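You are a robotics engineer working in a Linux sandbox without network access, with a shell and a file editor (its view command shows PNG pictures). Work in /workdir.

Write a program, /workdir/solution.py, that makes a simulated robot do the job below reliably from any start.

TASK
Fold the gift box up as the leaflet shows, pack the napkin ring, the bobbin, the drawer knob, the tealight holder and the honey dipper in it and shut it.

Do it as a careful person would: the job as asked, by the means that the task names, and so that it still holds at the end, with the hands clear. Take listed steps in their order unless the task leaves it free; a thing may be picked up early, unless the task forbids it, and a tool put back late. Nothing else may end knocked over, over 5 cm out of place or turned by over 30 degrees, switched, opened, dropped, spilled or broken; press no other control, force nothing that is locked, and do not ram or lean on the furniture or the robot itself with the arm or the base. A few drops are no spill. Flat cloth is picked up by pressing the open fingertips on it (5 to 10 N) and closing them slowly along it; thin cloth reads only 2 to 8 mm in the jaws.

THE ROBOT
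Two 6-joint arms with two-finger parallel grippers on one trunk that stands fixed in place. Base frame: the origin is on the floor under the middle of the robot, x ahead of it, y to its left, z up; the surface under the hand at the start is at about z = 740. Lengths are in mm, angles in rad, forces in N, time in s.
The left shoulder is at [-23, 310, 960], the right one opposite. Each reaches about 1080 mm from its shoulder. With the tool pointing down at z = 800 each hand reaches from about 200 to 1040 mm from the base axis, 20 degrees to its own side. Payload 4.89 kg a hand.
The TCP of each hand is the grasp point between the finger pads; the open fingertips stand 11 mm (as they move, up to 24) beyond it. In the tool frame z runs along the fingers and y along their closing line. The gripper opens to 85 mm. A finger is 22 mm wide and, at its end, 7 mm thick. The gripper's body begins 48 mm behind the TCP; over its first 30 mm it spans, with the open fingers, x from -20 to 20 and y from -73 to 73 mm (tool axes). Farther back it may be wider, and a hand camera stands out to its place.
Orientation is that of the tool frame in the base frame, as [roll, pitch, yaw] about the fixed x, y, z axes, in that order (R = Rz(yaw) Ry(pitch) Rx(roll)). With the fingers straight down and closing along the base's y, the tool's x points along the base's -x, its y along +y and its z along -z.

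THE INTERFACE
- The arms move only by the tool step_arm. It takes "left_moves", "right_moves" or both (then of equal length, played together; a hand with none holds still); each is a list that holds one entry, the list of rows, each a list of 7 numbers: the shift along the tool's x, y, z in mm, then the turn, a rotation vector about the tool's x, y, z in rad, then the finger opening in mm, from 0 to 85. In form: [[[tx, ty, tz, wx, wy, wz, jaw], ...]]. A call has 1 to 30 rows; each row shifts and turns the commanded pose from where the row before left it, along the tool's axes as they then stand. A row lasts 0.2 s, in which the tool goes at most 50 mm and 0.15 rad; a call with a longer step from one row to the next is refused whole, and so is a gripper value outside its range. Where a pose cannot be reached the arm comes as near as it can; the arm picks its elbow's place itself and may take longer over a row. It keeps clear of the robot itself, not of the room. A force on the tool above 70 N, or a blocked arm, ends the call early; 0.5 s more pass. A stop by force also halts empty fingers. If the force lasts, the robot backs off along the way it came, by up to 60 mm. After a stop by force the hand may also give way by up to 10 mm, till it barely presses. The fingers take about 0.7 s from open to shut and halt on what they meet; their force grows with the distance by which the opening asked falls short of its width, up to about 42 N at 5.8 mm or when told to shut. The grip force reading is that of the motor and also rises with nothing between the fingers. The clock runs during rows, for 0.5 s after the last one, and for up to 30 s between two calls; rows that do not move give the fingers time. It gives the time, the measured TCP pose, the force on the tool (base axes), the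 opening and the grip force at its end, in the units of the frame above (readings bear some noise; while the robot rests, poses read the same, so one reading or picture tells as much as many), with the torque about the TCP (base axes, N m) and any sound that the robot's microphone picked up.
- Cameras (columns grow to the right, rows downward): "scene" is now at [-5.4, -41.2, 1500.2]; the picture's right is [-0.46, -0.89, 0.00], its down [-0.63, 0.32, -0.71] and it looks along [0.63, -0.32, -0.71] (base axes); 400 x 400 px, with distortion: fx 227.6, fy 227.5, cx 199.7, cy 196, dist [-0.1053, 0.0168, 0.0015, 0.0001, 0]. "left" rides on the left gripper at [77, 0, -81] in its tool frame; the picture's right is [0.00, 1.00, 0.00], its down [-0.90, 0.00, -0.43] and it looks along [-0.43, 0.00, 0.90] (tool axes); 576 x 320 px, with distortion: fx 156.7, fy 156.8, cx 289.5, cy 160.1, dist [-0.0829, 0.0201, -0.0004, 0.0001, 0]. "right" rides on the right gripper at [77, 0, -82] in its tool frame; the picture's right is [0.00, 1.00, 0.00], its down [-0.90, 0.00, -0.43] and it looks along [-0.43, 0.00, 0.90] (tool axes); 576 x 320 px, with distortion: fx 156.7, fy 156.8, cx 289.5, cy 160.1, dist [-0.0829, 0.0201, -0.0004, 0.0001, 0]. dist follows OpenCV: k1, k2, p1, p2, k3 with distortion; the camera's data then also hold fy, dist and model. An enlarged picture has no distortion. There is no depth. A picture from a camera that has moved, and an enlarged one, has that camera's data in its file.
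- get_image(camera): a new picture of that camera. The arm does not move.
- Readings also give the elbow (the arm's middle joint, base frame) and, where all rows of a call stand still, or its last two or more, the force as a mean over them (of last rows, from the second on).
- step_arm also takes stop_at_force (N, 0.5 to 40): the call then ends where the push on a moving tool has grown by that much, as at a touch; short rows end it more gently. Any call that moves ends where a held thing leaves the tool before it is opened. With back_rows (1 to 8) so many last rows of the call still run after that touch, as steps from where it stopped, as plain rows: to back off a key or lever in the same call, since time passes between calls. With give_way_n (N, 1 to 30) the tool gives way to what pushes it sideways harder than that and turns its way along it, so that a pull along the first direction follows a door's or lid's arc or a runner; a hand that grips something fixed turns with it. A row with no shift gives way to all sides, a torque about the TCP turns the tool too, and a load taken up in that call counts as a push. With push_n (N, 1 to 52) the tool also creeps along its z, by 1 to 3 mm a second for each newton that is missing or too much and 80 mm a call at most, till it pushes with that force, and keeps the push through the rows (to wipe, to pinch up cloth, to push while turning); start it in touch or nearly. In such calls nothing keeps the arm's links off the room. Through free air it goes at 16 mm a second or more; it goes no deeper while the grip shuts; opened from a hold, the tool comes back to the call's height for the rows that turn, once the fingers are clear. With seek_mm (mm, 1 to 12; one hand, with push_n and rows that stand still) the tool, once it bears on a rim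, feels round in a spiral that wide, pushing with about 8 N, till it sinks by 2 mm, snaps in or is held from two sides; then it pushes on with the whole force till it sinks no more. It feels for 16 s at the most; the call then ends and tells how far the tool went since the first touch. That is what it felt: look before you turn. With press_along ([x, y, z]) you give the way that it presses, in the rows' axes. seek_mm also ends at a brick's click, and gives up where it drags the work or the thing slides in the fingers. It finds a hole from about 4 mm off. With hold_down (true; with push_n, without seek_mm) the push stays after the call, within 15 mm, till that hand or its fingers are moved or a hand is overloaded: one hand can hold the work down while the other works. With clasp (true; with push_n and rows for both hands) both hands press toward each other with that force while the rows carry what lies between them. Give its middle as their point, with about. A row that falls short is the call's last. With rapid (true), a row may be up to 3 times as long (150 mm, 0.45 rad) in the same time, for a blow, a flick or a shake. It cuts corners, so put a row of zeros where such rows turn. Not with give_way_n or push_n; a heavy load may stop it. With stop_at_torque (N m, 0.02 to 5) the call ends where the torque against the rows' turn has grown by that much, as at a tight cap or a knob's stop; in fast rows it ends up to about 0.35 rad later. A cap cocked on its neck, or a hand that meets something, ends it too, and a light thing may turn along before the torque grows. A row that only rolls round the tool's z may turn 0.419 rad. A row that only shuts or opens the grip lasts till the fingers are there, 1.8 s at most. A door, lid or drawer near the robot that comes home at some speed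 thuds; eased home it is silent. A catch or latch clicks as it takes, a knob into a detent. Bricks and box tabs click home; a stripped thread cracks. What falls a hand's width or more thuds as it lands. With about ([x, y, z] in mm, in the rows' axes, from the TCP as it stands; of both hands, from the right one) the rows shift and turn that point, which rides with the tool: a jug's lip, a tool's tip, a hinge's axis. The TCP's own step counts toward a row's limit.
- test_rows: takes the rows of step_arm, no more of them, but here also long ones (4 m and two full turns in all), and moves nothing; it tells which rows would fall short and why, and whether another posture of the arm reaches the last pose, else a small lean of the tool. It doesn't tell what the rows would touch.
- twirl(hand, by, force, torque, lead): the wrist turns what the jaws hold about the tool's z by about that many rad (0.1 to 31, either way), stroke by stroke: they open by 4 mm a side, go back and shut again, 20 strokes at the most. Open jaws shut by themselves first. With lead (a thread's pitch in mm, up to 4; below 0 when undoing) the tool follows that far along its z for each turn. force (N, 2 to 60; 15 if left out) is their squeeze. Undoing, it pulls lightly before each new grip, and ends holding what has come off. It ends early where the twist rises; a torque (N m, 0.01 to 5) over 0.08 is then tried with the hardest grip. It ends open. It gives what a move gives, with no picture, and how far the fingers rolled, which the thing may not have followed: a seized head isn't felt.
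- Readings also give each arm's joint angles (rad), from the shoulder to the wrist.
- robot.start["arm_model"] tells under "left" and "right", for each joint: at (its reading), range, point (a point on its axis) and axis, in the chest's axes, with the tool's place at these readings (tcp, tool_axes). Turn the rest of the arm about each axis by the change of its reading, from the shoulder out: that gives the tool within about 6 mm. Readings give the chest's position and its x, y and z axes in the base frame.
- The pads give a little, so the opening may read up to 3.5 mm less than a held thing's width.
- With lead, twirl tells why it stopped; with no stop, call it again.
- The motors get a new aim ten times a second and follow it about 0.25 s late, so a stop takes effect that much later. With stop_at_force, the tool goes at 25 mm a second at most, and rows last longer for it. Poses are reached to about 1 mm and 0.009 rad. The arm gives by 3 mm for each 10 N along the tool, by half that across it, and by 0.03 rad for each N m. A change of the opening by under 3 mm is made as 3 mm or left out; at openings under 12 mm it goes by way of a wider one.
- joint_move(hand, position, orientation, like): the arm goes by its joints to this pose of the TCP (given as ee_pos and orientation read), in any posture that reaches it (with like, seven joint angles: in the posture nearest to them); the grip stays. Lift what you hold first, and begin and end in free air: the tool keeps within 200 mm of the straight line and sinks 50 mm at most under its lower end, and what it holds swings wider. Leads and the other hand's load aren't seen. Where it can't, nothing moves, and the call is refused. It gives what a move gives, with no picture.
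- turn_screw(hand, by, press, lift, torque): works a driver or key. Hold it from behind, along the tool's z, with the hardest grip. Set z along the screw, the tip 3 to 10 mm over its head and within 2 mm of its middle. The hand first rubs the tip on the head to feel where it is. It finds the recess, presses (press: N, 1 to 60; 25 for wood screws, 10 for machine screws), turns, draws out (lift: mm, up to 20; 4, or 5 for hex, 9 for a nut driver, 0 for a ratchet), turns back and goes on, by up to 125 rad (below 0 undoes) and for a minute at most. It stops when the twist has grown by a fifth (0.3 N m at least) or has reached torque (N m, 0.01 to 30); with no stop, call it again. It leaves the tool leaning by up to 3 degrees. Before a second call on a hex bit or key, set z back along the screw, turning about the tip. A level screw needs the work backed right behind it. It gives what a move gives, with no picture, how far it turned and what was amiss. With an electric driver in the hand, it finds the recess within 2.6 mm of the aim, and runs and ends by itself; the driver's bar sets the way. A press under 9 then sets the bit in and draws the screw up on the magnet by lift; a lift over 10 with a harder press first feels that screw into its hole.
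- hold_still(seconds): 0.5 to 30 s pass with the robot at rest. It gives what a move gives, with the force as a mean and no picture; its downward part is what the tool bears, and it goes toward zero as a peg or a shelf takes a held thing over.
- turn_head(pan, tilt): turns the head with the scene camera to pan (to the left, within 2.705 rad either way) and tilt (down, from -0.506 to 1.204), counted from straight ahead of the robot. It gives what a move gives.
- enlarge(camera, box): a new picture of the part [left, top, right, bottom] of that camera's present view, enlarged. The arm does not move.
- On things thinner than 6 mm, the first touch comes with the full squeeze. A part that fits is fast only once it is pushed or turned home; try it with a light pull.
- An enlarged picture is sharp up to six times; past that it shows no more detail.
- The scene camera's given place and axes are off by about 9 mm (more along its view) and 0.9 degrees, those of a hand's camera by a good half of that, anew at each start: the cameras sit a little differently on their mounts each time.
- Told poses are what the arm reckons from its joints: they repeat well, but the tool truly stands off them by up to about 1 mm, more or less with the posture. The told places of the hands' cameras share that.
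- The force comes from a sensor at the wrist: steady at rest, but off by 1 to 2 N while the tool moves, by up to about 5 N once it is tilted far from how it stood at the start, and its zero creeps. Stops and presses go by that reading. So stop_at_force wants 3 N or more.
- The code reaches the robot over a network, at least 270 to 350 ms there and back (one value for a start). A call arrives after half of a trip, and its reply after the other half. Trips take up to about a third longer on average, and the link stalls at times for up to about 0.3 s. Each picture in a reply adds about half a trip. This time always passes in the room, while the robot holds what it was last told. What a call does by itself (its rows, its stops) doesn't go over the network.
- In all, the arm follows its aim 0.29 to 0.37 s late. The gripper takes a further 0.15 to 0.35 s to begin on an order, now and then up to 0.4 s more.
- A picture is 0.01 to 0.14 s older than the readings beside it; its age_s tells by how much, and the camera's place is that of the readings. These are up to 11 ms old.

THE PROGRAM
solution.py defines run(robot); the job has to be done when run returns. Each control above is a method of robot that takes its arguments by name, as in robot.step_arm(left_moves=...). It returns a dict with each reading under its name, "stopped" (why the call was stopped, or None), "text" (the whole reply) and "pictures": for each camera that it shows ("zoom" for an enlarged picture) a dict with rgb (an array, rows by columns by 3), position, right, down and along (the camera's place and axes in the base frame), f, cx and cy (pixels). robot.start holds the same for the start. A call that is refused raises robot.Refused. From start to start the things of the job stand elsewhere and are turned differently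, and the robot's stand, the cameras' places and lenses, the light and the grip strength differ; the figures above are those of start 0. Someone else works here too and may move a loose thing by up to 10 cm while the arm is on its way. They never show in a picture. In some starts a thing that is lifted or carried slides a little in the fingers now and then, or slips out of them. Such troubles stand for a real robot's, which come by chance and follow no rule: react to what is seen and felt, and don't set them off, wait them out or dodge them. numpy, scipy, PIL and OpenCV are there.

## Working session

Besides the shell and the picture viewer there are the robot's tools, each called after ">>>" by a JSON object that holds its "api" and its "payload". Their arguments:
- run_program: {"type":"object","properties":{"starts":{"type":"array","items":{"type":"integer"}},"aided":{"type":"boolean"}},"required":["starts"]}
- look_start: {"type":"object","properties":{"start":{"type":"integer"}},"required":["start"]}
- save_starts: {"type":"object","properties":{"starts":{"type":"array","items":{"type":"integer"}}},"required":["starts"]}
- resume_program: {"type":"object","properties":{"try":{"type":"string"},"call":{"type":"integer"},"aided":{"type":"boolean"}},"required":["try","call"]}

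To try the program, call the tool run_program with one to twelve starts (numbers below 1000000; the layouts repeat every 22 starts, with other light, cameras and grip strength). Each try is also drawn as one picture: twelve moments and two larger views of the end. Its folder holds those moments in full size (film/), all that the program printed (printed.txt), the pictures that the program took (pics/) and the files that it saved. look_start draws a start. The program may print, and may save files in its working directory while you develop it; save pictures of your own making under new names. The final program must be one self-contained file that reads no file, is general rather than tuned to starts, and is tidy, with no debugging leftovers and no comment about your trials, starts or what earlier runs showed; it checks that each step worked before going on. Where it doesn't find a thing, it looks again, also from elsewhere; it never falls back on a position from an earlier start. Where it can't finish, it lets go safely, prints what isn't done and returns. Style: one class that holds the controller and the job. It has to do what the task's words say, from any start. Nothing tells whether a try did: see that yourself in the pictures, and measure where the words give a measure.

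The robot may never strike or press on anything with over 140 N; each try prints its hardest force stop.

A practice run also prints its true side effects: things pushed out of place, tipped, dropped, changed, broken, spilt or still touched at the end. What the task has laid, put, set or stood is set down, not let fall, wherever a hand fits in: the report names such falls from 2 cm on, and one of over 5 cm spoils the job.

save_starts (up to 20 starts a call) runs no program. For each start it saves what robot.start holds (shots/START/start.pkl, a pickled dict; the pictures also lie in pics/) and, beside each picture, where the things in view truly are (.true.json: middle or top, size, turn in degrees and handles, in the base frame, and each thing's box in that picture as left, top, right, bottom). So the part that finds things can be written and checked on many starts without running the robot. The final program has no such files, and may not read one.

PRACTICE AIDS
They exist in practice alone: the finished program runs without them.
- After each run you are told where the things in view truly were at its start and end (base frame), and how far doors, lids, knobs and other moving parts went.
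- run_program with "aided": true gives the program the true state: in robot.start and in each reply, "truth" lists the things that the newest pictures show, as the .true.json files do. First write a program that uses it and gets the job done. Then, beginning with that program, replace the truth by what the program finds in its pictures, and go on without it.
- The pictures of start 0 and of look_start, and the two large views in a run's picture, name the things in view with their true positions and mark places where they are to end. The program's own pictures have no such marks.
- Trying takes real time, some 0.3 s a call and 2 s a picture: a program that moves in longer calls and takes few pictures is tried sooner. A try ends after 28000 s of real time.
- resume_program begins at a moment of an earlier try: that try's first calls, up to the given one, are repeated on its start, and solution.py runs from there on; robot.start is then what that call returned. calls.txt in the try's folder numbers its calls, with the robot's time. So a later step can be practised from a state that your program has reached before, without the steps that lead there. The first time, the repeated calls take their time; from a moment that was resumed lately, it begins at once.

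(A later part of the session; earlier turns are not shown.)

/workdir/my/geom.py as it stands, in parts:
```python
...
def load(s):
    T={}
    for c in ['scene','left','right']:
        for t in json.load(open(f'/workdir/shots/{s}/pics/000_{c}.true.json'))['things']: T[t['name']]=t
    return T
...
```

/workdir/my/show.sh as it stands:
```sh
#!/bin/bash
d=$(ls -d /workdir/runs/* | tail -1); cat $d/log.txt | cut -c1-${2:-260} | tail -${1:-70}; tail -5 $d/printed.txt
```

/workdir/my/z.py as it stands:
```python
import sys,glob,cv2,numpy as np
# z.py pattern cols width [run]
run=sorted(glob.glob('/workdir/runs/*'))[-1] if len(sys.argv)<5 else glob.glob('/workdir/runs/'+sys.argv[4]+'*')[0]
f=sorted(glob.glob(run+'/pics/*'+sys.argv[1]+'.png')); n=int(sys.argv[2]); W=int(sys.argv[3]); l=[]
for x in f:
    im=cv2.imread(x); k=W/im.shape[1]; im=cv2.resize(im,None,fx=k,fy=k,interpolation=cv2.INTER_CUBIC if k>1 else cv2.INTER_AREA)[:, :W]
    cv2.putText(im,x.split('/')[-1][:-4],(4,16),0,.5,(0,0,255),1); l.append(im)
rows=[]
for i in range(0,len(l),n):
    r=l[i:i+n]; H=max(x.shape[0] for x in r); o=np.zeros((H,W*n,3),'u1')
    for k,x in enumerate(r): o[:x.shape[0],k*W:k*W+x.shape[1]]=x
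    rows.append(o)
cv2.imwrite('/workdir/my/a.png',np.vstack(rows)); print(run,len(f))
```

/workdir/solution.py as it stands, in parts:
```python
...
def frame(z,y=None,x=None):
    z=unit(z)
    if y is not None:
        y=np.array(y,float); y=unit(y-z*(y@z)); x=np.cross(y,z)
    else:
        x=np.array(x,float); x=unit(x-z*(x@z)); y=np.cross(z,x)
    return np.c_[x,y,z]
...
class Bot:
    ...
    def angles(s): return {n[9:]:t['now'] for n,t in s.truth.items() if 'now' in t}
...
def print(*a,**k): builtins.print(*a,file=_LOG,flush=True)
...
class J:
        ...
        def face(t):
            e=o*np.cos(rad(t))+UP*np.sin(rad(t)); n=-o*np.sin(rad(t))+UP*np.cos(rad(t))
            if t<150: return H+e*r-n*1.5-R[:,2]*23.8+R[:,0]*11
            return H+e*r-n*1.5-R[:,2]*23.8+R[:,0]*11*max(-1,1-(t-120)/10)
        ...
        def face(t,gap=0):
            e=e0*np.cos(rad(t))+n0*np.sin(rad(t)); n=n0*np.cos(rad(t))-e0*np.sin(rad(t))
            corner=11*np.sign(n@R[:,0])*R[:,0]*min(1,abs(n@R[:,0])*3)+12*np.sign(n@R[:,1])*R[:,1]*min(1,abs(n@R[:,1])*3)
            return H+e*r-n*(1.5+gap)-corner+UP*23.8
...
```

```bash
mkdir -p /workdir/src; cd /workdir/src; cat > a_head.py <<'EOF'
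"""Folds a mailer box from its flat blank, packs five wooden things in it and shuts it.

Lengths are in mm. The box's frame has its origin under the middle of the base, x toward the right
side (away from the robot), y toward the lid and z up. A pose is (TCP, tool axes, opening).
"""
import itertools
import re

import cv2
import numpy as np
from scipy.optimize import least_squares
from scipy.spatial.transform import Rotation

HANDS = ("left", "right")
OTHER = {"left": "right", "right": "left"}
SIDE = {"left": -1, "right": 1}
X, Y, UP = np.eye(3)
JOINT_LOW = np.array([-2.967, -1.658, 0.035, -1.152, 0.3, -3.054])
JOINT_HIGH = np.array([2.967, 1.955, 2.862, 4.765, 2.85, 3.054])
TIP = 23.8      # from the TCP to the end of the shut fingers
CARD = 3.0


def mirrored(outline):
    return [(-x, y) for x, y in outline]


def symmetric(half):
    return half + mirrored(half)[::-1]


# The blank: for each panel its parent, a point of its crease, the way it lies from there, and its outline.
FRONT_EAR = [(99.5, -98), (99.5, -156.5), (133, -156.5), (145, -140), (145, -98)]
BACK_EAR = [(99.5, 98), (99.5, 152), (133, 152), (145, 136), (145, 98)]
WALL = [(96.5, -98), (145, -98), (145, 98), (96.5, 98)]
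WING = [(92, 156), (108, 163), (122, 178), (130, 200), (130, 325), (92, 340)]
PANELS = {
    "base": (None, (0, 0), (0, 1), symmetric([(96.5, -101.7), (96.5, 101.7)])),
    "right side": ("base", (96.5, 0), (1, 0), WALL),
    "left side": ("base", (-96.5, 0), (-1, 0), mirrored(WALL)),
    "right front ear": ("right side", (120, -98), (0, -1), FRONT_EAR),
    "left front ear": ("left side", (-120, -98), (0, -1), mirrored(FRONT_EAR)),
    "right back ear": ("right side", (120, 98), (0, 1), BACK_EAR),
    "left back ear": ("left side", (-120, 98), (0, 1), mirrored(BACK_EAR)),
    "front wall": ("base", (0, -101.7), (0, -1), symmetric([(96.5, -101.7), (96.5, -149.5)])),
    "wall top": ("front wall", (0, -149.5), (0, -1), symmetric([(93, -149.5), (93, -156.2)])),
    "inner wall": ("wall top", (0, -156.2), (0, -1), symmetric([(93, -156.2), (93, -203)])),
    "back wall": ("base", (0, 101.7), (0, 1), symmetric([(96.5, 101.7), (96.5, 149.6)])),
    "lid": ("back wall", (0, 149.6), (0, 1), symmetric([(92, 149.6), (92, 342.6)])),
    "right lid wing": ("lid", (92, 250), (1, 0), WING),
    "left lid wing": ("lid", (-92, 250), (-1, 0), mirrored(WING)),
    "lid flap": ("lid", (0, 342.6), (0, 1), symmetric([(90, 342.6), (78, 382)])),
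}


class Trouble(Exception):
    """A step could not be done."""


def unit(v):
    v = np.asarray(v, float)
    return v / np.linalg.norm(v, axis=-1, keepdims=True)


def sin(degrees):
    return np.sin(np.radians(degrees))


def cos(degrees):
    return np.cos(np.radians(degrees))


def turn(axis, degrees):
    return Rotation.from_rotvec(np.asarray(axis, float) * np.radians(degrees)).as_matrix()


def tool_axes(z, x=None, y=None):
    """Tool axes with the fingers along z, and x or y as near as can be to the one given."""
    z = unit(z)
    x = unit(np.cross(y, z)) if x is None else unit(x - z * (x @ z))
    return np.column_stack([x, np.cross(z, x), z])


def leaning(toward, tilt, spin=0):
    """Tool axes for a hand that leans toward a level direction; at spin 0 its camera is on top."""
    return tool_axes(-cos(tilt) * UP - sin(tilt) * toward, x=sin(tilt) * UP - cos(tilt) * toward) @ turn(UP, spin)


def tip_length(jaw):
    return np.interp(jaw, [0, 20, 40, 60, 72, 85], [TIP, 24.1, 22.7, 18.9, 15.5, 10.8])


def touching(point, axes, way=-UP):
    """The pose in which the shut fingers' foremost edge, seen along way, is at the point."""
    corner = axes @ (np.clip(5 * way @ axes, -1, 1) * [11, 7, 0] + [0, 0, TIP])
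    return point - corner, axes, 0


def raised(pose, height):
    return (pose[0] + height * UP, *pose[1:])


def panel_frames(folds):
    """For each panel the turn and shift that take it from the flat blank to its place in the box's frame."""
    frames = {None: (np.eye(3), np.zeros(3))}
    for name, (parent, crease, way, _) in PANELS.items():
        rotation, shift = frames[parent]
        own = turn([way[1], -way[0], 0], folds.get(name, 0))
        crease = np.array([*crease, CARD / 2])
        frames[name] = rotation @ own, shift + rotation @ (crease - own @ crease)
    return frames


def outline_of(name, frames, level=CARD / 2):
    rotation, shift = frames[name]
    return np.array([(x, y, level) for x, y in PANELS[name][3]]) @ rotation.T + shift


def shoulder(hand):
    return np.array([60.0, -420.0 * SIDE[hand], 960.0])


def joints_for(hand, poses):
    """Joint angles with the elbow up for each pose; NaN where it is out of reach."""
    side = SIDE[hand]
    place, axes = np.array([p[0] for p in poses]), np.array([p[1] for p in poses])
    along = axes[:, :, 2]
    wrist = place - 242 * along - shoulder(hand)
    with np.errstate(invalid="ignore"):
        pan = np.arctan2(wrist[:, 1], wrist[:, 0]) - np.arcsin(134 * side / np.hypot(wrist[:, 0], wrist[:, 1]))
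        out = np.outer(np.cos(pan), X) + np.outer(np.sin(pan), Y)
        across = np.cross(UP, out)
        link = unit(np.cross(along, across))
        far, high = ((wrist - 100 * link) * out).sum(1), (wrist - 100 * link)[:, 2]
        elbow = np.arccos((far ** 2 + high ** 2 - 425 ** 2 - 392 ** 2) / (2 * 425 * 392))
    lift = np.arctan2(far, high) - np.arctan2(392 * np.sin(elbow), 425 + 392 * np.cos(elbow))
    pitch = (lift + elbow + np.arctan2(link[:, 2], (link * out).sum(1)) + 1.3) % (2 * np.pi) - 1.3
    yaw = np.arccos(np.clip(side * (along * across).sum(1), -1, 1))
    roll = side * np.arctan2((link * axes[:, :, 1]).sum(1), -(link * axes[:, :, 0]).sum(1))
    return np.column_stack([side * pan, lift, elbow, pitch, yaw, roll])


RADII = np.array([60, 50, 55, 38, 40, 40, 40, 40, 27, 24, 19, 16, 16, 11, 11], float)
GRIPPER, FINGERS = 7, 13    # where these parts begin among an arm's capsules


def arm_shape(hand, q, jaw=0):
    """TCP, tool axes and the ends of the capsules that enclose the arm, for each row of joint angles."""
    side, q = SIDE[hand], np.atleast_2d(q)[:, :, None]
    out = np.cos(side * q[:, 0]) * X + np.sin(side * q[:, 0]) * Y
    across = side * np.cross(UP, out)
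    upper, fore = (np.sin(a) * out + np.cos(a) * UP for a in (q[:, 1], q[:, 1] + q[:, 2]))
    pitch = q[:, 3] - q[:, 1] - q[:, 2]
    link = np.cos(pitch) * out + np.sin(pitch) * UP
    z = np.cos(q[:, 4]) * across + np.sin(q[:, 4]) * (np.sin(pitch) * out - np.cos(pitch) * UP)
    x = side * np.cross(link, z) * np.sin(q[:, 5]) - link * np.cos(q[:, 5])
    y = np.cross(z, x)
    root = shoulder(hand) + 138 * across
    elbow = root - 131 * across + 425 * upper
    first = elbow + 392 * fore
    second = first + 127 * across
    wrist = second + 100 * link
    tcp = wrist + 242 * z
    half, tip = np.reshape(jaw, (-1, 1)) / 2, np.reshape(tip_length(jaw), (-1, 1))

    def at(a, b, c):
        return tcp + a * x + b * y + c * z
    ends = [(root - 100 * across, root + 20 * across), (root, root + 400 * upper),
            (elbow + 20 * across, elbow + 140 * across), (elbow, first), (first - 20 * across, second),
            (second - 10 * link, wrist + 10 * link), (wrist - 20 * z, wrist + 100 * z),
            (at(0, 0, -142), at(0, 0, -88)), (at(45, 0, -108), at(81, 0, -99)),
            (at(-38, -12, -106), at(-38, 12, -106)), (at(0, -47, -66), at(0, 47, -66))]
    ends += [(at(0, k * (half + 14), tip - 47), at(0, k * (48 + half / 4), -62)) for k in (-1, 1)]
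    ends += [(at(0, k * (half + 1), tip - 10), at(0, k * (half + 6), tip - 40)) for k in (-1, 1)]
    return tcp, np.stack([x, y, z], -1), np.array(ends).transpose(2, 0, 1, 3)


def gaps(ends, radii, others, other_radii):
    """Least gap between two sets of capsules, (..., n, 2, 3) and (..., m, 2, 3)."""
    a, b = ends[..., :, None, :, :], others[..., None, :, :, :]
    u, v, w = a[..., 1, :] - a[..., 0, :], b[..., 1, :] - b[..., 0, :], a[..., 0, :] - b[..., 0, :]
    uu, vv, uv, uw, vw = (np.einsum("...i,...i", p, q) for p, q in ((u, u), (v, v), (u, v), (u, w), (v, w)))
    s = np.clip((uv * vw - uw * vv) / (uu * vv - uv * uv + 1e-3), 0, 1)
    t = np.clip((uv * s + vw) / (vv + 1e-6), 0, 1)
    s = np.clip((uv * t - uw) / (uu + 1e-6), 0, 1)
    apart = np.linalg.norm(w + u * s[..., None] - v * t[..., None], axis=-1)
    return (apart - radii[:, None] - other_radii).min((-1, -2))


EOF
cat > b_motion.py <<'EOF'
class GiftBoxJob:
    """The controller of both arms, what it knows of the table, and the job."""

    def __init__(self, robot):
        self.robot = robot
        self.reading = robot.start
        self.aim = {hand: self.pose(hand) for hand in HANDS}
        self.holder = None
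        self.table = 740.0
        self.origin, self.axes = np.zeros(3), np.eye(3)
        self.folds = dict.fromkeys(PANELS, 0.0)
        self.edge = None
        self.things = []

    # ----- readings and moves -----

    def pose(self, hand):
        axes = Rotation.from_euler("xyz", self.reading[hand + "_orientation"]).as_matrix()
        return np.array(self.reading[hand + "_ee_pos"]), axes, float(np.clip(self.reading[hand + "_opening"], 0, 85))

    def force(self, hand):
        return np.array(self.reading[hand + "_wrist_force"])

    def resync(self, hand):
        self.aim[hand] = (*self.pose(hand)[:2], self.aim[hand][2])

    def call(self, control, **arguments):
        reply = getattr(self.robot, control)(**arguments)
        if "left_ee_pos" in reply:
            self.reading = reply
        return reply

    def at(self, x, y, z):
        return self.origin + self.axes @ [x, y, z]

    def play(self, paths, **options):
        """Sends one row for each pose of each hand's path; returns why the robot stopped, if it did."""
        length = max(map(len, paths.values()))
        paths = {hand: path + path[-1:] * (length - len(path)) for hand, path in paths.items()}
        for first in range(0, length, 30):
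            moves = {}
            for hand, path in paths.items():
                rows = []
                for pose in path[first:first + 30]:
                    place, axes, _ = self.aim[hand]
                    twist = Rotation.from_matrix(axes.T @ pose[1]).as_rotvec()
                    rows.append([float(v) for v in (*(pose[0] - place) @ axes, *twist, pose[2])])
                    self.aim[hand] = pose
                moves[hand + "_moves"] = [rows]
            if self.holder in paths:
                self.holder = None
            reply = self.call("step_arm", **moves, **options)
            short = re.search("out of reach|f[ae]ll short", reply["text"])
            if reply["stopped"] or short:
                for hand in paths:
                    self.resync(hand)
                if short:
                    raise Trouble("a hand could not reach its place")
                return reply["stopped"]
        return None

    def path(self, start, poses, step):
        """The poses with others between them, so that no row is longer than step."""
        path = []
        for pose in poses:
            twist = Rotation.from_matrix(start[1].T @ pose[1]).as_rotvec()
            rows = max(1, int(np.ceil(max(np.linalg.norm(pose[0] - start[0]) / step, np.linalg.norm(twist) / 0.14))))
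            for k in np.arange(1, rows + 1) / rows:
                path.append((start[0] + k * (pose[0] - start[0]),
                             start[1] @ Rotation.from_rotvec(k * twist).as_matrix(), pose[2]))
            start = pose
        return path

    def stroke(self, hand, *legs, **options):
        """Moves a hand along legs, each the longest row and then the poses to go through."""
        path, start = [], self.aim[hand]
        for step, *poses in legs:
            path += self.path(start, poses, step)
            start = path[-1]
        return self.play({hand: path}, **options)

    # ----- keeping clear -----

    def obstacles(self, *states):
        """Capsules along the edges of the raised panels, as they are and in further states of the folds."""
        ends = [np.zeros((2, 3))]
        for state in ({}, *states):
            frames = panel_frames({**self.folds, **state})
            for name in PANELS:
                corners = outline_of(name, frames)
                if corners[:, 2].max() > 8:
                    corners = corners @ self.axes.T + self.origin
                    ends += list(np.stack([corners, np.roll(corners, 1, 0)], 1))
                    if name == "lid":
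                        ends += [corners[[0, 2]], corners[[1, 3]]]
        return np.unique(np.round(ends), axis=0)

    def room(self, q, ends, obstacles=None):
        """How far each posture stays from joint stops, the arm itself, its stand, the table and what is on it."""
        low = ends[..., 2] - RADII[:, None]
        stand = np.maximum(ends[..., 0] - RADII[:, None] - 160, low - 797)
        rooms = [400 * np.minimum(q - JOINT_LOW, JOINT_HIGH - q).min(1), 100 * q[:, 2] - 10,
                 stand[:, 3:].min((1, 2)), low[:, :FINGERS - 2].min((1, 2)) - self.table,
                 gaps(ends[:, 6:11], RADII[6:11], ends[:, [0, 1, 3]], RADII[[0, 1, 3]])]
        if self.edge is not None:
            depth = ends @ self.edge[0] - self.edge[1]
            rooms.append((360 + 0.3 * (ends[..., 2] - self.table) - depth - RADII[:, None])[:, 3:].min((1, 2)) + self.beside_leaflet)
        if obstacles is not None:
            rooms.append(gaps(ends[:, GRIPPER:], RADII[GRIPPER:], obstacles, np.full(len(obstacles), 2.0)))
        return np.nan_to_num(np.min(rooms, 0), nan=-99)

    def course(self, hand, stops, jaw):
        """Joint angles and shapes, row by row, through joint-space stops, easing in and out of each leg."""
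        rows = []
        for a, b in zip(stops, stops[1:]):
            tcp, axes, _ = arm_shape(hand, np.linspace(a, b, 9))
            twist = Rotation.from_matrix(axes[:-1].transpose(0, 2, 1) @ axes[1:]).magnitude().max()
            span = 8 * max(np.linalg.norm(np.diff(tcp, axis=0), axis=1).max() / 100, twist / 0.42)
            count = int(np.ceil(max(1.25 * span, np.sqrt(4 * span), 1)))
            speed = np.minimum(1, 5 * np.minimum(np.arange(count) + 0.5, np.arange(count)[::-1] + 0.5) / count)
            rows += list(a + np.outer(np.cumsum(speed) / speed.sum(), b - a))
        return np.array(rows)

    def is_free(self, courses, standing, jaws, obstacles):
        """Whether the hands can follow these courses at the same time while the rest stand as given."""
        length = max(map(len, courses.values()))
        shapes, least = {}, []
        for hand in HANDS:
            q = np.vstack([standing[hand], *courses.get(hand, [])])
            q = np.column_stack([np.interp(np.arange(0, length + 0.1, 1 / 3), range(len(q)), c) for c in q.T])
            shapes[hand] = arm_shape(hand, q, jaws[hand])[2]
            if hand in courses:
                tips = shapes[hand][:, FINGERS:, 0, 2].min(1) - self.table - 45
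                least.append(np.minimum(self.room(q, shapes[hand], obstacles), tips))
        least.append(gaps(shapes["left"], RADII, shapes["right"], RADII))
        return all(room.min() >= min(14, room[0] - 2, room[-1] - 2) for room in least)

    def route(self, hand, standing, goal, jaws, obstacles):
        """A free course for one hand, straight or by way of one other posture."""
        start = standing[hand]
        middle = (start + goal) / 2
        ways = [[start, goal]]
        for back, pan, blend in itertools.product((0.2, 0.45, 0.8), (0, -0.3, -0.7, 0.3), (middle, start, goal)):
            ways.append([start, np.r_[(middle + [pan, -back, 0.3 * back, -0.7 * back, 0, 0])[:5], blend[5]], goal])
        for way in ways:
            course = self.course(hand, way, jaws[hand])
            if self.is_free({hand: course}, standing, jaws, obstacles):
                return course
        return None

    def resting(self, hand):
        """A pose high on the hand's own side, out of the other hand's way and of the head's sight."""
        return np.array([400, -560.0 * SIDE[hand], 1060]), tool_axes(-UP, y=Y), self.aim[hand][2]

    def travel(self, goals):
        """Takes hands through free air to their goal poses, together where they can."""
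        if self.holder in goals:
            self.let_go()
        obstacles = self.obstacles()
        jaws = {hand: max(self.aim[hand][2], goals.get(hand, self.aim[hand])[2]) for hand in HANDS}
        start = {hand: joints_for(hand, [self.pose(hand)])[0] for hand in HANDS}
        ends = {hand: joints_for(hand, [pose])[0] for hand, pose in goals.items()}
        if any(np.isnan(q).any() for q in ends.values()):
            raise Trouble("a place is out of reach")
        stages = [{hand: self.course(hand, [start[hand], q], jaws[hand]) for hand, q in ends.items()}]
        if not self.is_free(stages[0], start, jaws, obstacles):
            orders = [[(hand, ends[hand]) for hand in order] for order in itertools.permutations(ends)]
            for hand in HANDS:
                if hand != self.holder and OTHER[hand] in ends:
                    aside = (hand, joints_for(hand, [self.resting(hand)])[0])
                    orders.append([aside, (OTHER[hand], ends[OTHER[hand]]), (hand, ends.get(hand, aside[1]))])
            for order in orders:
                standing, stages = dict(start), []
                for hand, q in order:
                    course = self.route(hand, standing, q, jaws, obstacles)
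                    if course is None:
                        break
                    stages.append({hand: course})
                    standing[hand] = q
                else:
                    break
            else:
                raise Trouble("there is no free way for the arms")
        for stage in stages:
            paths = {}
            for hand, course in stage.items():
                tcp, axes, _ = arm_shape(hand, np.vstack([course, course[-1]]))
                paths[hand] = [(*pose, goals.get(hand, self.aim[hand])[2]) for pose in zip(tcp, axes)]
            stop = self.play(paths, rapid=True)
            if stop:
                raise Trouble("a move was stopped: " + stop)
            for hand in stage:
                if np.linalg.norm(self.pose(hand)[0] - self.aim[hand][0]) > 2:
                    self.resync(hand)

    # ----- one hand holds, the other works -----

    def hover(self, pose, height=75):
        """The pose lifted until the fingertips are that high over the table."""
        tip = pose[0][2] + tip_length(pose[2]) * pose[1][2, 2] - (11 * abs(pose[1][2, 0]) + (7 + pose[2] / 2) * abs(pose[1][2, 1]))
        return raised(pose, max(0, self.table + height - tip))

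    def let_go(self):
        hand = self.holder
        if hand:
            self.resync(hand)
            self.stroke(hand, (30, raised(self.hover(self.aim[hand]), 10)))
            self.resync(hand)

    def press(self, hand, force):
        place, axes, jaw = self.aim[hand]
        self.play({hand: [self.aim[hand]] * 3}, push_n=force, hold_down=True, press_along=[float(v) for v in -UP @ axes])
        self.resync(hand)
        self.holder = hand
        if self.force(hand)[2] < 0.5 * force - 4:
            raise Trouble("the holding hand found nothing to press on")

    def holds(self, spots, headings=range(0, 360, 20), tilts=(25, 35, 45)):
        return [touching(self.at(*spot), leaning(self.axes @ [cos(heading), sin(heading), 0], tilt, spin))
                for spot, heading, tilt, spin in itertools.product(spots, headings, tilts, (0, 35, -35, 90, -90, 180))]

    def plan(self, ways, holds, sweeps=(), hands=HANDS):
        """Chooses a way to work (a list of poses), the hand for it, and a pose in which the other holds."""
        best, obstacles = (0, None), self.obstacles(*sweeps)
        for hand in hands:
            other = OTHER[hand]
            now = {h: joints_for(h, [self.pose(h)])[0] for h in HANDS}
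            works = []
            for index, way in enumerate(ways):
                q = joints_for(hand, way)
                shape = arm_shape(hand, q, [pose[2] for pose in way])[2]
                room = self.room(q, shape).min() - 100 * (np.abs(np.diff(q[:, 5])).max() > 2)
                if room > 0:
                    works.append((index, shape, room, np.abs(q[0] - now[hand]).max()))
            if not works:
                continue
            options = list(holds)
            if self.holder == other and min(np.linalg.norm(self.spot - self.contact(p)) for p in holds) < 12:
                options.append(self.pose(other)[:2] + (0,))
            q, q_above = joints_for(other, options), joints_for(other, [self.hover(p, 85) for p in options])
            shape, above = arm_shape(other, q)[2], arm_shape(other, q_above)[2]
            room = np.minimum(self.room(q, shape), self.room(q_above, above))
            keep = np.flatnonzero(room > 0)
            if not len(keep):
                continue
            room = np.minimum(room[keep], self.room(q[keep], shape[keep], obstacles) + 8)
            effort = np.where(keep < len(holds), 3 + np.abs(q[keep] - now[other]).max(1), 0)
            for index, work, work_room, work_effort in works:
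                apart = gaps(shape[keep, None], RADII, work[None], RADII).min(1) - 6
                apart = np.minimum(apart, gaps(above[keep], RADII, work[:1], RADII) - 6)
                least = np.minimum(np.minimum(room, apart), work_room)
                score = np.where(least > 0, np.minimum(least, 24) + 20 - effort - work_effort, 0)
                if score.max() > best[0]:
                    k = keep[score.argmax()]
                    best = (score.max(), (hand, index, options[k] if k < len(holds) else None))
                    self.note = least[score.argmax()]
        if best[1] is None:
            raise Trouble("the two hands find no room to work together")
        return best[1]

    @staticmethod
    def contact(pose):
        """Where shut fingers in this pose touch a level face."""
        return 2 * pose[0] - touching(pose[0], pose[1])[0]

    def set_up(self, ways, spots, force, sweeps=(), **limits):
        """Puts one hand down on the box and the other at the first pose of a way; returns that hand and way."""
        hand, index, hold = self.plan(ways, self.holds(spots, **limits), sweeps)
        other, goals = OTHER[hand], {hand: ways[index][0]}
        if hold:
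            goals[other] = self.hover(hold, 85)
        self.travel(goals)
        if hold:
            self.stroke(other, (40, raised(hold, 14)), (10, raised(hold, 2)))
            self.spot = self.contact(hold)
        if hold or self.force(other)[2] < force - 8:
            self.press(other, force)
        return hand, index

EOF
cat > dev.py <<'EOF'
import builtins, pickle, time
np.set_printoptions(precision=1,suppress=True,linewidth=220)
_LOG=open('log.txt','w')
def log(*a): builtins.print(*a,file=_LOG,flush=True)
SHORT={n:''.join(w[0] for w in n.split()).upper() if ' ' in n else n for n in PANELS}
SHORT.update({'lid flap':'flap','right lid wing':'RW','left lid wing':'LW'})
class Dev(GiftBoxJob):
    beside_leaflet=0
    def __init__(s,robot):
        s.truth={}; s.true={}; s.t0=time.process_time(); super().__init__(robot); s.take(robot.start)
    def take(s,r):
        for t in r.get('truth') or []:
            s.truth[t['name']]=t
            if 'now' in t: s.true[t['name'][9:]]=t['now']
    def call(s,control,**a):
        r=super().call(control,**a); s.take(r)
        ex=[l[:300] for l in r['text'].split('\n') if l and not l.startswith(('left_','right_','chest','head','time_s','left joints','right joints'))]
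        if ex and control=='step_arm' and 'the force on the tool changed' not in ex[0]: log('   !',r.get('time_s'),*ex)
        return r
    def S(s,tag):
        o=['%-9s'%tag,s.reading['time_s']]
        for h in HANDS: o+=[h[0].upper(),(s.pose(h)[0]-s.origin)@s.axes,'F',s.force(h)@s.axes,'j%.0f'%s.reading[h+'_opening']]
        t=s.truth.get('gift box')
        if t: o+=['box',((t['centre']-s.origin)@s.axes)[:2],t['yaw'],t['tilt'],' '.join('%s=%.0f'%(SHORT[k],v) for k,v in s.true.items() if abs(v)>1)]
        log(*o)
    def truepose(s,r):
        T={t['name']:t for t in r['truth']}; g=T.get('gift box') or s.truth['gift box']
        F=panel_frames(s.true); P=[(0,0)]; Q=[g['centre'][:2]]
        PIV={'left side':(-96.5,0),'right side':(96.5,0),'back wall':(0,101.7),'front wall':(0,-101.7),'lid':(0,149.6),'lid flap':(0,342.6),'left lid wing':(-92,246.5),'right lid wing':(92,246.5),'wall top':(0,-149.5),'inner wall':(0,-156.2)}
        for n,p in PIV.items():
            if 'gift box '+n in T: R,t=F[n]; P.append((R@[*p,1.5]+t)[:2]); Q.append(T['gift box '+n]['pivot'][:2])
        P=np.array(P,float);Q=np.array(Q,float); a=g['yaw']
        if len(P)>=3:
            p=P-P.mean(0);q=Q-Q.mean(0); a=np.degrees(np.arctan2((p[:,0]*q[:,1]-p[:,1]*q[:,0]).sum(),(p*q).sum()))
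        B=turn(UP,a); return np.r_[Q.mean(0)-B[:2,:2]@P.mean(0),740],B
    def fix(s,cam='scene'):
        r=s.call('get_image',camera=cam); s.cam=r['pictures'][cam]
        s.origin,s.axes=s.truepose(r); s.folds.update(s.true)
    def shot(s,P,half=40):
        if not hasattr(s,'scene'): s.scene=s.call('get_image',camera='scene')['pictures']['scene']
        c=s.scene; d=P-c['position']; x,y=d@c['right']/(d@c['along']),d@c['down']/(d@c['along']); g=1-.1*(x*x+y*y)
        u,v=c['cx']+c['f']*x*g,c['cy']+c['f']*y*g
        s.call('enlarge',camera='scene',box=[int(k) for k in np.clip([u-half,v-half,u+half,v+half],0,400)])
    def plan(s,*a,**k):
        t=time.process_time(); r=super().plan(*a,**k)
        d='keep'
        if r[2]:
            z=r[2][1][:,2]@s.axes; d='spot %s az %.0f tilt %.0f'%((s.contact(r[2])-s.origin)@s.axes,np.degrees(np.arctan2(-z[1],-z[0]))%360,np.degrees(np.arccos(-z[2])))
        log('plan',r[0],r[1],d,'room %.0f'%s.note,'cpu %.2f'%(time.process_time()-t)); return r
    def travel(s,goals):
        t=s.reading['time_s']; super().travel(goals); log('   travel',*goals,'%.1fs'%(s.reading['time_s']-t),*[s.pose(h)[0]-goals[h][0] for h in goals])
EOF
cat > mk.sh <<'EOF'
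#!/bin/bash
cd /workdir/src; cat a_head.py b_motion.py $(ls c_*.py d_*.py e_*.py 2>/dev/null) dev.py "$@" > /workdir/solution.py; python3 -m py_compile /workdir/solution.py
EOF
chmod +x mk.sh
cat > t1.py <<'EOF'
exec(open('/workdir/src/a_head.py').read())
import pickle
D=pickle.load(open('/workdir/runs/014_start15/coll.pkl','rb'))
for d in D[::90]:
    for h,k,q in(('left','L','ql'),('right','R','qr')):
        q=np.delete(d[q],2); t,R,e=arm_shape(h,q); print(h,(t[0]-d[k][0]).round(1),np.abs(R[0]-d[k][1]).max().round(3),(joints_for(h,[d[k]])[0]-q).round(3))
EOF
python3 t1.py
```

```text
left [-0.5  0.2 -0.3] 0.002 [ 0.001  0.001 -0.001  0.001 -0.    -0.001]
right [-0.   0.2  0.1] 0.001 [-0.     0.     0.     0.     0.001  0.   ]
left [-0.  -0.5 -0.6] 0.002 [-0.    -0.001  0.001  0.001  0.001 -0.   ]
right [0.3 0.2 0.7] 0.003 [-0.     0.001 -0.001 -0.003 -0.001 -0.001]
left [-0.4  0.4  0.1] 0.002 [ 0.001  0.001 -0.001  0.001 -0.    -0.001]
right [ 0.3  0.1 -0.5] 0.001 [ 0.    -0.001  0.001 -0.001  0.    -0.001]
left [0.4 0.1 0.5] 0.001 [-0.    -0.     0.001 -0.    -0.    -0.   ]
right [-0.3  0.6  0.6] 0.001 [-0.001  0.001  0.001  0.002  0.001 -0.001]
left [-0.1 -0.1 -0.1] 0.002 [-0.    -0.001  0.001  0.002 -0.    -0.   ]
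right [-0.1  0.3  0.6] 0.002 [-0.     0.001 -0.    -0.001  0.001 -0.001]
left [-0.6 -0.1 -0.8] 0.002 [-0.    -0.    -0.001  0.    -0.001 -0.   ]
right [-0.3  0.   0.3] 0.001 [-0.001  0.001 -0.001 -0.001 -0.001 -0.001]
```

```bash
cd /workdir/src; cat > c_fold.py <<'EOF'
    # ----- folding -----

    def crease(self, name, along=0.0):
        """A point of a panel's crease, the way the panel lies when unfolded and the way it folds to."""
        parent, point, way, _ = PANELS[name]
        rotation, shift = panel_frames(self.folds)[parent]
        point = np.array([point[0] + along * abs(way[1]), point[1] + along * abs(way[0]), CARD / 2])
        return self.at(*(rotation @ point + shift)), self.axes @ rotation @ [*way, 0], self.axes @ rotation @ UP

    @staticmethod
    def pushing(crease, radius, angles, axes, gap=0.0):
        """Poses in which shut fingers bear on a panel's outer face as it stands at these angles."""
        point, out, up = crease
        normals = [cos(a) * up - sin(a) * out for a in angles]
        return [touching(point + radius * (cos(a) * out + sin(a) * up) - (CARD / 2 + gap) * normal, axes, normal)
                for a, normal in zip(angles, normals)]

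    def prise(self, hand, crease, width, axes, push):
        """Lifts a flat panel off the table by friction on its edge and leaves it standing a little way up."""
        point, out, _ = crease

        def beside(far, high):
            return point + out * (far + 11) + UP * (high + TIP), axes, 0
        self.stroke(hand, (40, beside(width + 7, 12)), (8, beside(width + 7, 3)))
        if not self.stroke(hand, (1.5, beside(width + 7, -8)), stop_at_force=3):
            raise Trouble("the fingers did not find the table")
        floor = self.pose(hand)[0][2] - TIP - point[2] - 0.6
        self.stroke(hand, (3, beside(width + 7, floor), beside(width - push / 3, floor)))
        short = push / 3 + np.clip((push - self.force(hand) @ out) / 2, -5, 8)
        self.stroke(hand, (2, beside(width - short, floor)))
        self.S('push')
        error = (self.pose(hand)[0] - point) @ out - 9 - width
        point, short = point + error * out, short + error
        arc = [beside((width - short) * cos(a), floor + (width - 0.7 * short) * sin(a))
               for a in (2, 4, 7, 10, 13, 16, 19, 22, 26, 30, 35, 40)]
        self.stroke(hand, (20, *arc))
        self.S('t40')
        return self.force(hand) @ out > 0.25 * push, (point, out, UP)

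    def fold_flat_panel(self, name, width, radius, top, spots, push=23, along=0.0):
        """Raises a panel that lies on the table and folds it over to the angle top."""
        crease = point, out, _ = self.crease(name, along)
        turns = [tool_axes(-UP, x=k * out) for k in (1, -1)]
        ways = [[self.hover(edge), edge, *self.pushing(crease, radius, (90, top), axes)]
                for axes in turns for edge in [(point + out * (width + 18) + TIP * UP, axes, 0)]]
        hand, index = self.set_up(ways, spots, min(50, 1.8 * push), [{name: 90}, {name: 140}])
        axes = turns[index]
        lifted, crease = self.prise(hand, crease, width, axes, push)
        point = crease[0]

        def beside(far, high):
            return point + out * (far + 11) + UP * (high + TIP), axes, 0
        if not lifted:
            raise Trouble("slipped")
        under = [beside(width * cos(a) - 5, width * (sin(a) - 0.3)) for a in (19, 28, 37, 46, 55)]
        self.stroke(hand, (12, beside(0.77 * width + 3, 0.55 * width), beside(width + 4, 0.3 * width), beside(width + 4, 1)),
                    (6, *under), (8, beside(0.3 * width, 0.85 * radius), *self.pushing(crease, radius, [*range(90, top, 11), top], axes)))
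        self.finish_fold(hand, name, crease, radius, top, axes)
        return hand

    def finish_fold(self, hand, name, crease, radius, top, axes):
        self.S('top')
        back = self.pushing(crease, radius, range(top - 20, 70, -20), axes)
        self.stroke(hand, (16, *back), (30, self.hover(back[-1], 90)))
        self.S('back')
        self.folds.update(self.true)

    def fold_overhanging_panel(self, name, width, radius, top, spots, along=0.0):
        """Folds a panel that stands out over the table's edge, from below."""
        crease = point, out, _ = self.crease(name, along)
        turns = [leaning(out, 35, spin) for spin in (180, 0, 90, -90)]
        starts = [touching(point + out * (width + 16) - 14 * UP, axes, UP - out) for axes in turns]
        ways = [[self.hover(start), *self.pushing(crease, radius, (60, top - 15), axes)] for start, axes in zip(starts, turns)]
        hand, index = self.set_up(ways, spots, 25, [{name: 90}, {name: 140}])
        axes, start = turns[index], starts[index]
        self.stroke(hand, (35, start), (10, (start[0] - 24 * out, axes, 0)),
                    (8, *self.pushing(crease, radius, [*range(0, top, 11), top], axes)))
        self.finish_fold(hand, name, crease, radius, top, axes)
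        return hand

    def fold_ear(self, name, top, spots):
        point, out, inward = self.crease(name)
        crease = np.r_[point[:2], self.table + 20], out, unit(inward * [1, 1, 0])
        first = int(min(self.folds[name], 0)) - 18
        turns = [tool_axes(-UP, x=k * out) for k in (1, -1)]
        ways = [[self.hover(way[0]), *way] for axes in turns for way in [self.pushing(crease, 38, (first, 90, top), axes)]]
        hand, index = self.set_up(ways, spots, 20, [{name: 90}, {name: 140}])
        self.stroke(hand, (30, ways[index][1]), (14, *self.pushing(crease, 38, [*range(first, top, 18), top], turns[index])))
        self.finish_fold(hand, name, crease, 38, top, turns[index])
        return hand

EOF
cat > x1.py <<'EOF'
def run(robot):
    s=Dev(robot); h='right'
    s.origin,s.axes=np.array([521.,-107.5,740]),turn(UP,-1.05); s.edge=(X,410.)
    s.folds.update({'right side':88,'left side':88,'right front ear':90,'left front ear':90,'right back ear':-40,'left back ear':-40,'front wall':90,'wall top':60,'inner wall':120})
    s.aim[h]=(*s.aim[h][:2],7); s.aim['left']=(*s.aim['left'][:2],0); s.holder='left'; s.spot=s.at(0,80,3)
    _,_,hold=s.plan([[s.aim[h]]],s.holds([(70,-97,58),(-70,-97,58),(82,-97,58)],headings=(0,20,40,140,160,180)),hands=[h])
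    s.travel({'left':s.hover(hold,100)}); s.stroke('left',(15,raised(hold,2)))
    for f in (10,20,30,40,50):
        s.press('left',f); s.S('press%d'%f)
    s.shot(s.at(0,-100,20),25)
    s.stroke('left',(20,raised(s.aim['left'],60))); s.resync('left'); s.S('leftoff')
    p,R,_=s.aim[h]
    s.stroke(h,(10,(p,R,30),(p,R,30),(p,R,30)),(30,(p+UP*80,R,30))); s.S('off')
    s.travel({h:s.resting(h)}); s.fix(); s.shot(s.at(0,-100,20),25); s.S('parked')
    if s.true['front wall']<80: return
    base=[(0,0,3),(0,-20,3),(-30,0,3),(30,0,3)]
    s.fold_ear('right back ear',165,base); s.fold_ear('left back ear',165,base)
    s.fix('left')
    s.fold_flat_panel('right lid wing',38,29,185,[(-30,250,3),(-50,250,3),(-10,250,3)],push=28)
    s.fix('left')
    s.fold_flat_panel('lid flap',39.4,29,185,[(0,240,3),(0,210,3),(-20,220,3)],push=28)
    s.fix('left')
    s.fold_overhanging_panel('left lid wing',38,29,185,[(20,250,3),(0,230,3),(20,280,3)])
    s.let_go(); s.travel({h:s.resting(h) for h in HANDS}); s.fix(); s.shot(s.at(0,120,20),70); s.S('end')
EOF
./mk.sh x1.py
```

```text
(no output)
```

>>> {"api": "resume_program", "payload": {"try": "027_start15", "call": 104, "aided": true}}

```text
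start 15: the program crashed; ended at 244 s after 0 calls; force stops 0; side effects: gift box is still touched; gift box front is still touched; gift box inner is still touched; picture: runs/030_start15/film.png
truly, at the start (base frame, mm): gift box middle [572.0, -210.0, 741.0], turned 2.0 degrees; napkin ring middle [588.0, -507.0, 751.0], turned -19.0 degrees; gift box inside top [572.0, -208.0, 743.0], turned 2.0 degrees; bobbin middle [582.0, -606.0, 752.0], turned -6.0 degrees; drawer knob middle [480.0, -468.0, 752.0], turned -158.0 degrees; tealight holder middle [787.0, -406.0, 751.0], turned -83.0 degrees; honey dipper middle [879.0, -550.0, 751.0], turned -16.0 degrees; gift box left front ear middle [457.0, -342.0, 741.0], turned to -0.0 degrees (shut 90.0, open 0.0); gift box back wall middle [567.0, -84.0, 741.0], turned to -0.0 degrees (shut 90.0, open 0.0); gift box lid middle [563.0, 36.0, 741.0], turned to 0.0 degrees (shut 90.0, open 0.0); gift box inner wall middle [579.0, -390.0, 741.0], turned to 0.0 degrees (shut 90.0, open 0.0); gift box left lid wing middle [452.0, 35.0, 741.0], turned to 0.0 degrees (shut 90.0, open 0.0); gift box left back ear middle [447.0, -90.0, 741.0], turned to 0.0 degrees (shut 90.0, open 0.0); gift box right lid wing middle [673.0, 44.0, 741.0], turned to 0.0 degrees (shut 90.0, open 0.0); gift box right back ear middle [688.0, -80.0, 741.0], turned to 0.0 degrees (shut 90.0, open 0.0); gift box wall top middle [578.0, -363.0, 741.0], turned to 0.0 degrees (shut 90.0, open 0.0)
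truly, at the end (base frame, mm): gift box middle [521.0, -107.0, 741.0], turned -1.0 degrees; napkin ring middle [588.0, -507.0, 751.0], turned -19.0 degrees; gift box inside top [521.0, -105.0, 743.0], turned -1.0 degrees; bobbin middle [582.0, -606.0, 752.0], turned -6.0 degrees; drawer knob middle [480.0, -468.0, 752.0], turned -158.0 degrees; tealight holder middle [787.0, -406.0, 751.0], turned -83.0 degrees; honey dipper middle [879.0, -550.0, 751.0], turned -16.0 degrees; gift box inner wall middle [520.0, -202.0, 770.0], turned to 121.8 degrees (shut 90.0, open 0.0); gift box front wall middle [519.0, -209.0, 766.0], turned to 90.6 degrees (shut 90.0, open 0.0); gift box wall top middle [519.0, -205.0, 791.0], turned to 55.6 degrees (shut 90.0, open 0.0); gift box back wall middle [524.0, 19.0, 742.0], turned to 0.0 degrees (shut 90.0, open 0.0); gift box left front ear middle [451.0, -204.0, 767.0], turned to 90.0 degrees (shut 90.0, open 0.0); gift box right front ear middle [588.0, -207.0, 767.0], turned to 90.0 degrees (shut 90.0, open 0.0); gift box right back ear middle [639.0, 9.0, 765.0], turned to -41.4 degrees (shut 90.0, open 0.0); gift box left back ear middle [409.0, 14.0, 765.0], turned to -38.2 degrees (shut 90.0, open 0.0); gift box right side middle [619.0, -109.0, 766.0], turned to 87.5 degrees (shut 90.0, open 0.0)
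truly, parts that move: gift box left front ear turns from 90 (shut) to 0 (open) degrees: -0 at the start, -0 to 90 on the way, 90 at the end; gift box back wall turns from 90 (shut) to 0 (open) degrees: -0 at the start, -0 to -0 on the way, 0 at the end; gift box lid turns from 90 (shut) to 0 (open) degrees: 0 at the start, 0 to 0 on the way, 0 at the end; gift box inner wall turns from 90 (shut) to 0 (open) degrees: 0 at the start, 0 to 122 on the way, 121.8 at the end; gift box left lid wing turns from 90 (shut) to 0 (open) degrees: 0 at the start, 0 to 0 on the way, 0 at the end; gift box left back ear turns from 90 (shut) to 0 (open) degrees: 0 at the start, -38.2 to 0 on the way, -38.2 at the end; gift box right lid wing turns from 90 (shut) to 0 (open) degrees: 0 at the start, 0 to 0 on the way, 0 at the end; gift box right back ear turns from 90 (shut) to 0 (open) degrees: 0 at the start, -41.4 to 0 on the way, -41.4 at the end
Traceback (most recent call last):
  File "solution.py", line 616, in run
    _,_,hold=s.plan([[s.aim[h]]],s.holds([(70,-97,58),(-70,-97,58),(82,-97,58)],headings=(0,20,40,140,160,180)),hands=[h])
             ~~~~~~^^^^^^^^^^^^^^^^^^^^^^^^^^^^^^^^^^^^^^^^^^^^^^^^^^^^^^^^^^^^^^^^^^^^^^^^^^^^^^^^^^^^^^^^^^^^^^^^^^^^^^^
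  File "solution.py", line 604, in plan
    t=time.process_time(); r=super().plan(*a,**k)
                             ~~~~~~~~~~~~^^^^^^^^
  File "solution.py", line 421, in plan
    room = self.room(q, shape).min() - 100 * (np.abs(np.diff(q[:, 5])).max() > 2)
                                              ~~~~~~~~~~~~~~~~~~~~~~~~~~~~^^
ValueError: zero-size array to reduction operation maximum which has no identity
```

```bash
cd /workdir; my/show.sh 70 300; python3 my/z.py zoom 3 520
```

```text
    room = self.room(q, shape).min() - 100 * (np.abs(np.diff(q[:, 5])).max() > 2)
                                              ~~~~~~~~~~~~~~~~~~~~~~~~~~~~^^
    return umr_maximum(a, axis, None, out, keepdims, initial, where)
ValueError: zero-size array to reduction operation maximum which has no identityTraceback (most recent call last):
  File "/workdir/my/z.py", line 13, in <module>
    cv2.imwrite('/workdir/my/a.png',np.vstack(rows)); print(run,len(f))
                                    ~~~~~~~~~^^^^^^
    return _nx.concatenate(arrs, 0, dtype=dtype, casting=casting)
           ~~~~~~~~~~~~~~~^^^^^^^^^^^^^^^^^^^^^^^^^^^^^^^^^^^^^^^
ValueError: need at least one array to concatenate
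```

```bash
cd /workdir/src; sed -i 's/room = self.room(q, shape).min() - 100 \* (np.abs(np.diff(q\[:, 5\])).max() > 2)/room = self.room(q, shape).min() - 100 * (np.ptp(q[:, 5]) > 2)/' b_motion.py
cat > mock.py <<'EOF'
class Mock:
    """Kinematic stand-in for the robot."""
    class Refused(Exception): pass
    def __init__(s,poses=None):
        D=tool_axes(-UP,y=Y)
        s.p=poses or {'left':[np.array([470.,0,1010]),D,85.],'right':[np.array([534.,-582,1018]),D,85.]}
        s.t=0; s.F={h:np.zeros(3) for h in HANDS}; s.start=s.rep(); s.calls=0; s.worst=99
    def rep(s,stopped=None):
        r=dict(time_s=round(s.t,1),stopped=stopped,text='',pictures={},truth=[])
        for h in HANDS:
            r[h+'_ee_pos']=list(s.p[h][0]); r[h+'_orientation']=list(Rotation.from_matrix(s.p[h][1]).as_euler('xyz')); r[h+'_opening']=s.p[h][2]; r[h+'_wrist_force']=list(s.F[h]); r[h+'_finger_force']=0
        return r
    def step_arm(s,left_moves=None,right_moves=None,rapid=False,push_n=None,stop_at_force=None,**k):
        s.calls+=1; n=0
        for h,m in(('left',left_moves),('right',right_moves)):
            if not m: continue
            n=len(m[0]); assert 1<=n<=30
            s.F[h]=UP*(push_n or 0)
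            for r in m[0]:
                assert np.linalg.norm(r[:3])<=(150 if rapid else 50) and np.linalg.norm(r[3:6])<=(.45 if rapid else .15),(r,rapid)
                assert 0<=r[6]<=85
                p,R,_=s.p[h]; s.p[h]=[p+R@r[:3],R@Rotation.from_rotvec(r[3:6]).as_matrix(),r[6]]
                q=joints_for(h,[s.p[h]])[0]
                assert np.all(q>JOINT_LOW)&np.all(q<JOINT_HIGH),(h,q,s.p[h][0])
                if stop_at_force and s.p[h][0][2]<740+TIP: s.t+=2; return s.rep('the force on the tool changed')
        s.t+=n*.2+.9; return s.rep()
    def get_image(s,camera): s.t+=.4; return s.rep()
    enlarge=None
EOF
cat > t2.py <<'EOF'
import os; os.chdir('/tmp')
exec(open('/workdir/solution.py').read()); exec(open('/workdir/src/mock.py').read())
log=builtins.print
Dev.fix=lambda s,c=0:s.true.update({'front wall':90}); Dev.shot=lambda *a:0; Dev.S=lambda *a:0
_p=Dev.prise; Dev.prise=lambda s,*a:(True,a[1]) if _p(s,*a) else 0
B=turn(UP,-1.05); c=np.array([521.,-107.5,740])
m=Mock({'left':list(touching(c+B@[0,80,3],leaning(B@Y,40))),'right':[c+B@[0,-98,38],tool_axes(-UP,y=Y),10.]})
run(m); print(m.t,m.calls)
EOF
./mk.sh x1.py; python3 t2.py
```

```text
plan right 0 spot [ 82. -97.  58.] az 40 tilt 45 room 16 cpu 0.04
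   travel left 3.6s [ 0. -0.  0.]
   travel right 2.5s [ 0. -0.  0.]
plan left 0 spot [  0. -20.   3.] az 280 tilt 25 room 27 cpu 0.76
   travel left right 2.7s [ 0. -0.  0.] [ 0. -0.  0.]
plan left 0 keep room 28 cpu 0.62
   travel left 1.7s [ 0. -0.  0.]
plan right 0 spot [-50. 250.   3.] az 220 tilt 35 room 26 cpu 0.48
   travel right left 3.6s [ 0. -0.  0.] [ 0. -0.  0.]
plan left 0 spot [ -0. 210.   3.] az 280 tilt 35 room 36 cpu 0.47
   travel left right 3.6s [ 0. -0.  0.] [-0.  0.  0.]
plan left 3 spot [ -0. 230.   3.] az 280 tilt 35 room 34 cpu 0.69
   travel left right 3.2s [-0. -0.  0.] [ 0. -0.  0.]
   travel left right 3.7s [0. 0. 0.] [ 0. -0.  0.]
114.10000000000001 49
```

>>> {"api": "resume_program", "payload": {"try": "027_start15", "call": 104, "aided": true}}

```text
start 15: the program ran to its end; ended at 266 s after 15 calls; force stops 0; side effects: none; picture: runs/031_start15/film.png
truly, at the start (base frame, mm): gift box middle [572.0, -210.0, 741.0], turned 2.0 degrees; napkin ring middle [588.0, -507.0, 751.0], turned -19.0 degrees; gift box inside top [572.0, -208.0, 743.0], turned 2.0 degrees; bobbin middle [582.0, -606.0, 752.0], turned -6.0 degrees; drawer knob middle [480.0, -468.0, 752.0], turned -158.0 degrees; tealight holder middle [787.0, -406.0, 751.0], turned -83.0 degrees; honey dipper middle [879.0, -550.0, 751.0], turned -16.0 degrees; gift box left front ear middle [457.0, -342.0, 741.0], turned to -0.0 degrees (shut 90.0, open 0.0); gift box back wall middle [567.0, -84.0, 741.0], turned to -0.0 degrees (shut 90.0, open 0.0); gift box lid middle [563.0, 36.0, 741.0], turned to 0.0 degrees (shut 90.0, open 0.0); gift box inner wall middle [579.0, -390.0, 741.0], turned to 0.0 degrees (shut 90.0, open 0.0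); gift box left lid wing middle [452.0, 35.0, 741.0], turned to 0.0 degrees (shut 90.0, open 0.0); gift box left back ear middle [447.0, -90.0, 741.0], turned to 0.0 degrees (shut 90.0, open 0.0); gift box right lid wing middle [673.0, 44.0, 741.0], turned to 0.0 degrees (shut 90.0, open 0.0); gift box right back ear middle [688.0, -80.0, 741.0], turned to 0.0 degrees (shut 90.0, open 0.0); gift box wall top middle [578.0, -363.0, 741.0], turned to 0.0 degrees (shut 90.0, open 0.0)
truly, at the end (base frame, mm): gift box middle [522.0, -106.0, 742.0], turned -4.0 degrees; napkin ring middle [588.0, -507.0, 751.0], turned -19.0 degrees; gift box inside top [522.0, -104.0, 743.0], turned -4.0 degrees; bobbin middle [582.0, -606.0, 752.0], turned -6.0 degrees; drawer knob middle [480.0, -468.0, 752.0], turned -158.0 degrees; tealight holder middle [787.0, -406.0, 751.0], turned -83.0 degrees; honey dipper middle [879.0, -550.0, 751.0], turned -16.0 degrees; gift box right front ear middle [584.0, -210.0, 766.0], turned to 85.9 degrees (shut 90.0, open 0.0); gift box inner wall middle [515.0, -215.0, 792.0], turned to 77.9 degrees (shut 90.0, open 0.0); gift box wall top middle [514.0, -237.0, 782.0], turned to 35.5 degrees (shut 90.0, open 0.0); gift box right side middle [619.0, -112.0, 766.0], turned to 88.2 degrees (shut 90.0, open 0.0); gift box front wall middle [515.0, -222.0, 760.0], turned to 51.2 degrees (shut 90.0, open 0.0); gift box left front ear middle [448.0, -201.0, 766.0], turned to 85.8 degrees (shut 90.0, open 0.0); gift box left side middle [425.0, -99.0, 766.0], turned to 88.1 degrees (shut 90.0, open 0.0); gift box right back ear middle [645.0, 5.0, 765.0], turned to -41.3 degrees (shut 90.0, open 0.0); gift box back wall middle [531.0, 20.0, 742.0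], turned to -0.0 degrees (shut 90.0, open 0.0)
truly, parts that move: gift box left front ear turns from 90 (shut) to 0 (open) degrees: -0 at the start, -0 to 90 on the way, 85.8 at the end; gift box back wall turns from 90 (shut) to 0 (open) degrees: -0 at the start, -0.3 to 2.7 on the way, -0 at the end; gift box lid turns from 90 (shut) to 0 (open) degrees: 0 at the start, 0 to 0 on the way, 0 at the end; gift box inner wall turns from 90 (shut) to 0 (open) degrees: 0 at the start, 0 to 122 on the way, 77.9 at the end; gift box left lid wing turns from 90 (shut) to 0 (open) degrees: 0 at the start, 0 to 0 on the way, 0 at the end; gift box left back ear turns from 90 (shut) to 0 (open) degrees: 0 at the start, -38.2 to 0 on the way, -38.2 at the end; gift box right lid wing turns from 90 (shut) to 0 (open) degrees: 0 at the start, 0 to 0 on the way, 0 at the end; gift box right back ear turns from 90 (shut) to 0 (open) degrees: 0 at the start, -41.4 to 0 on the way, -41.3 at the end
```

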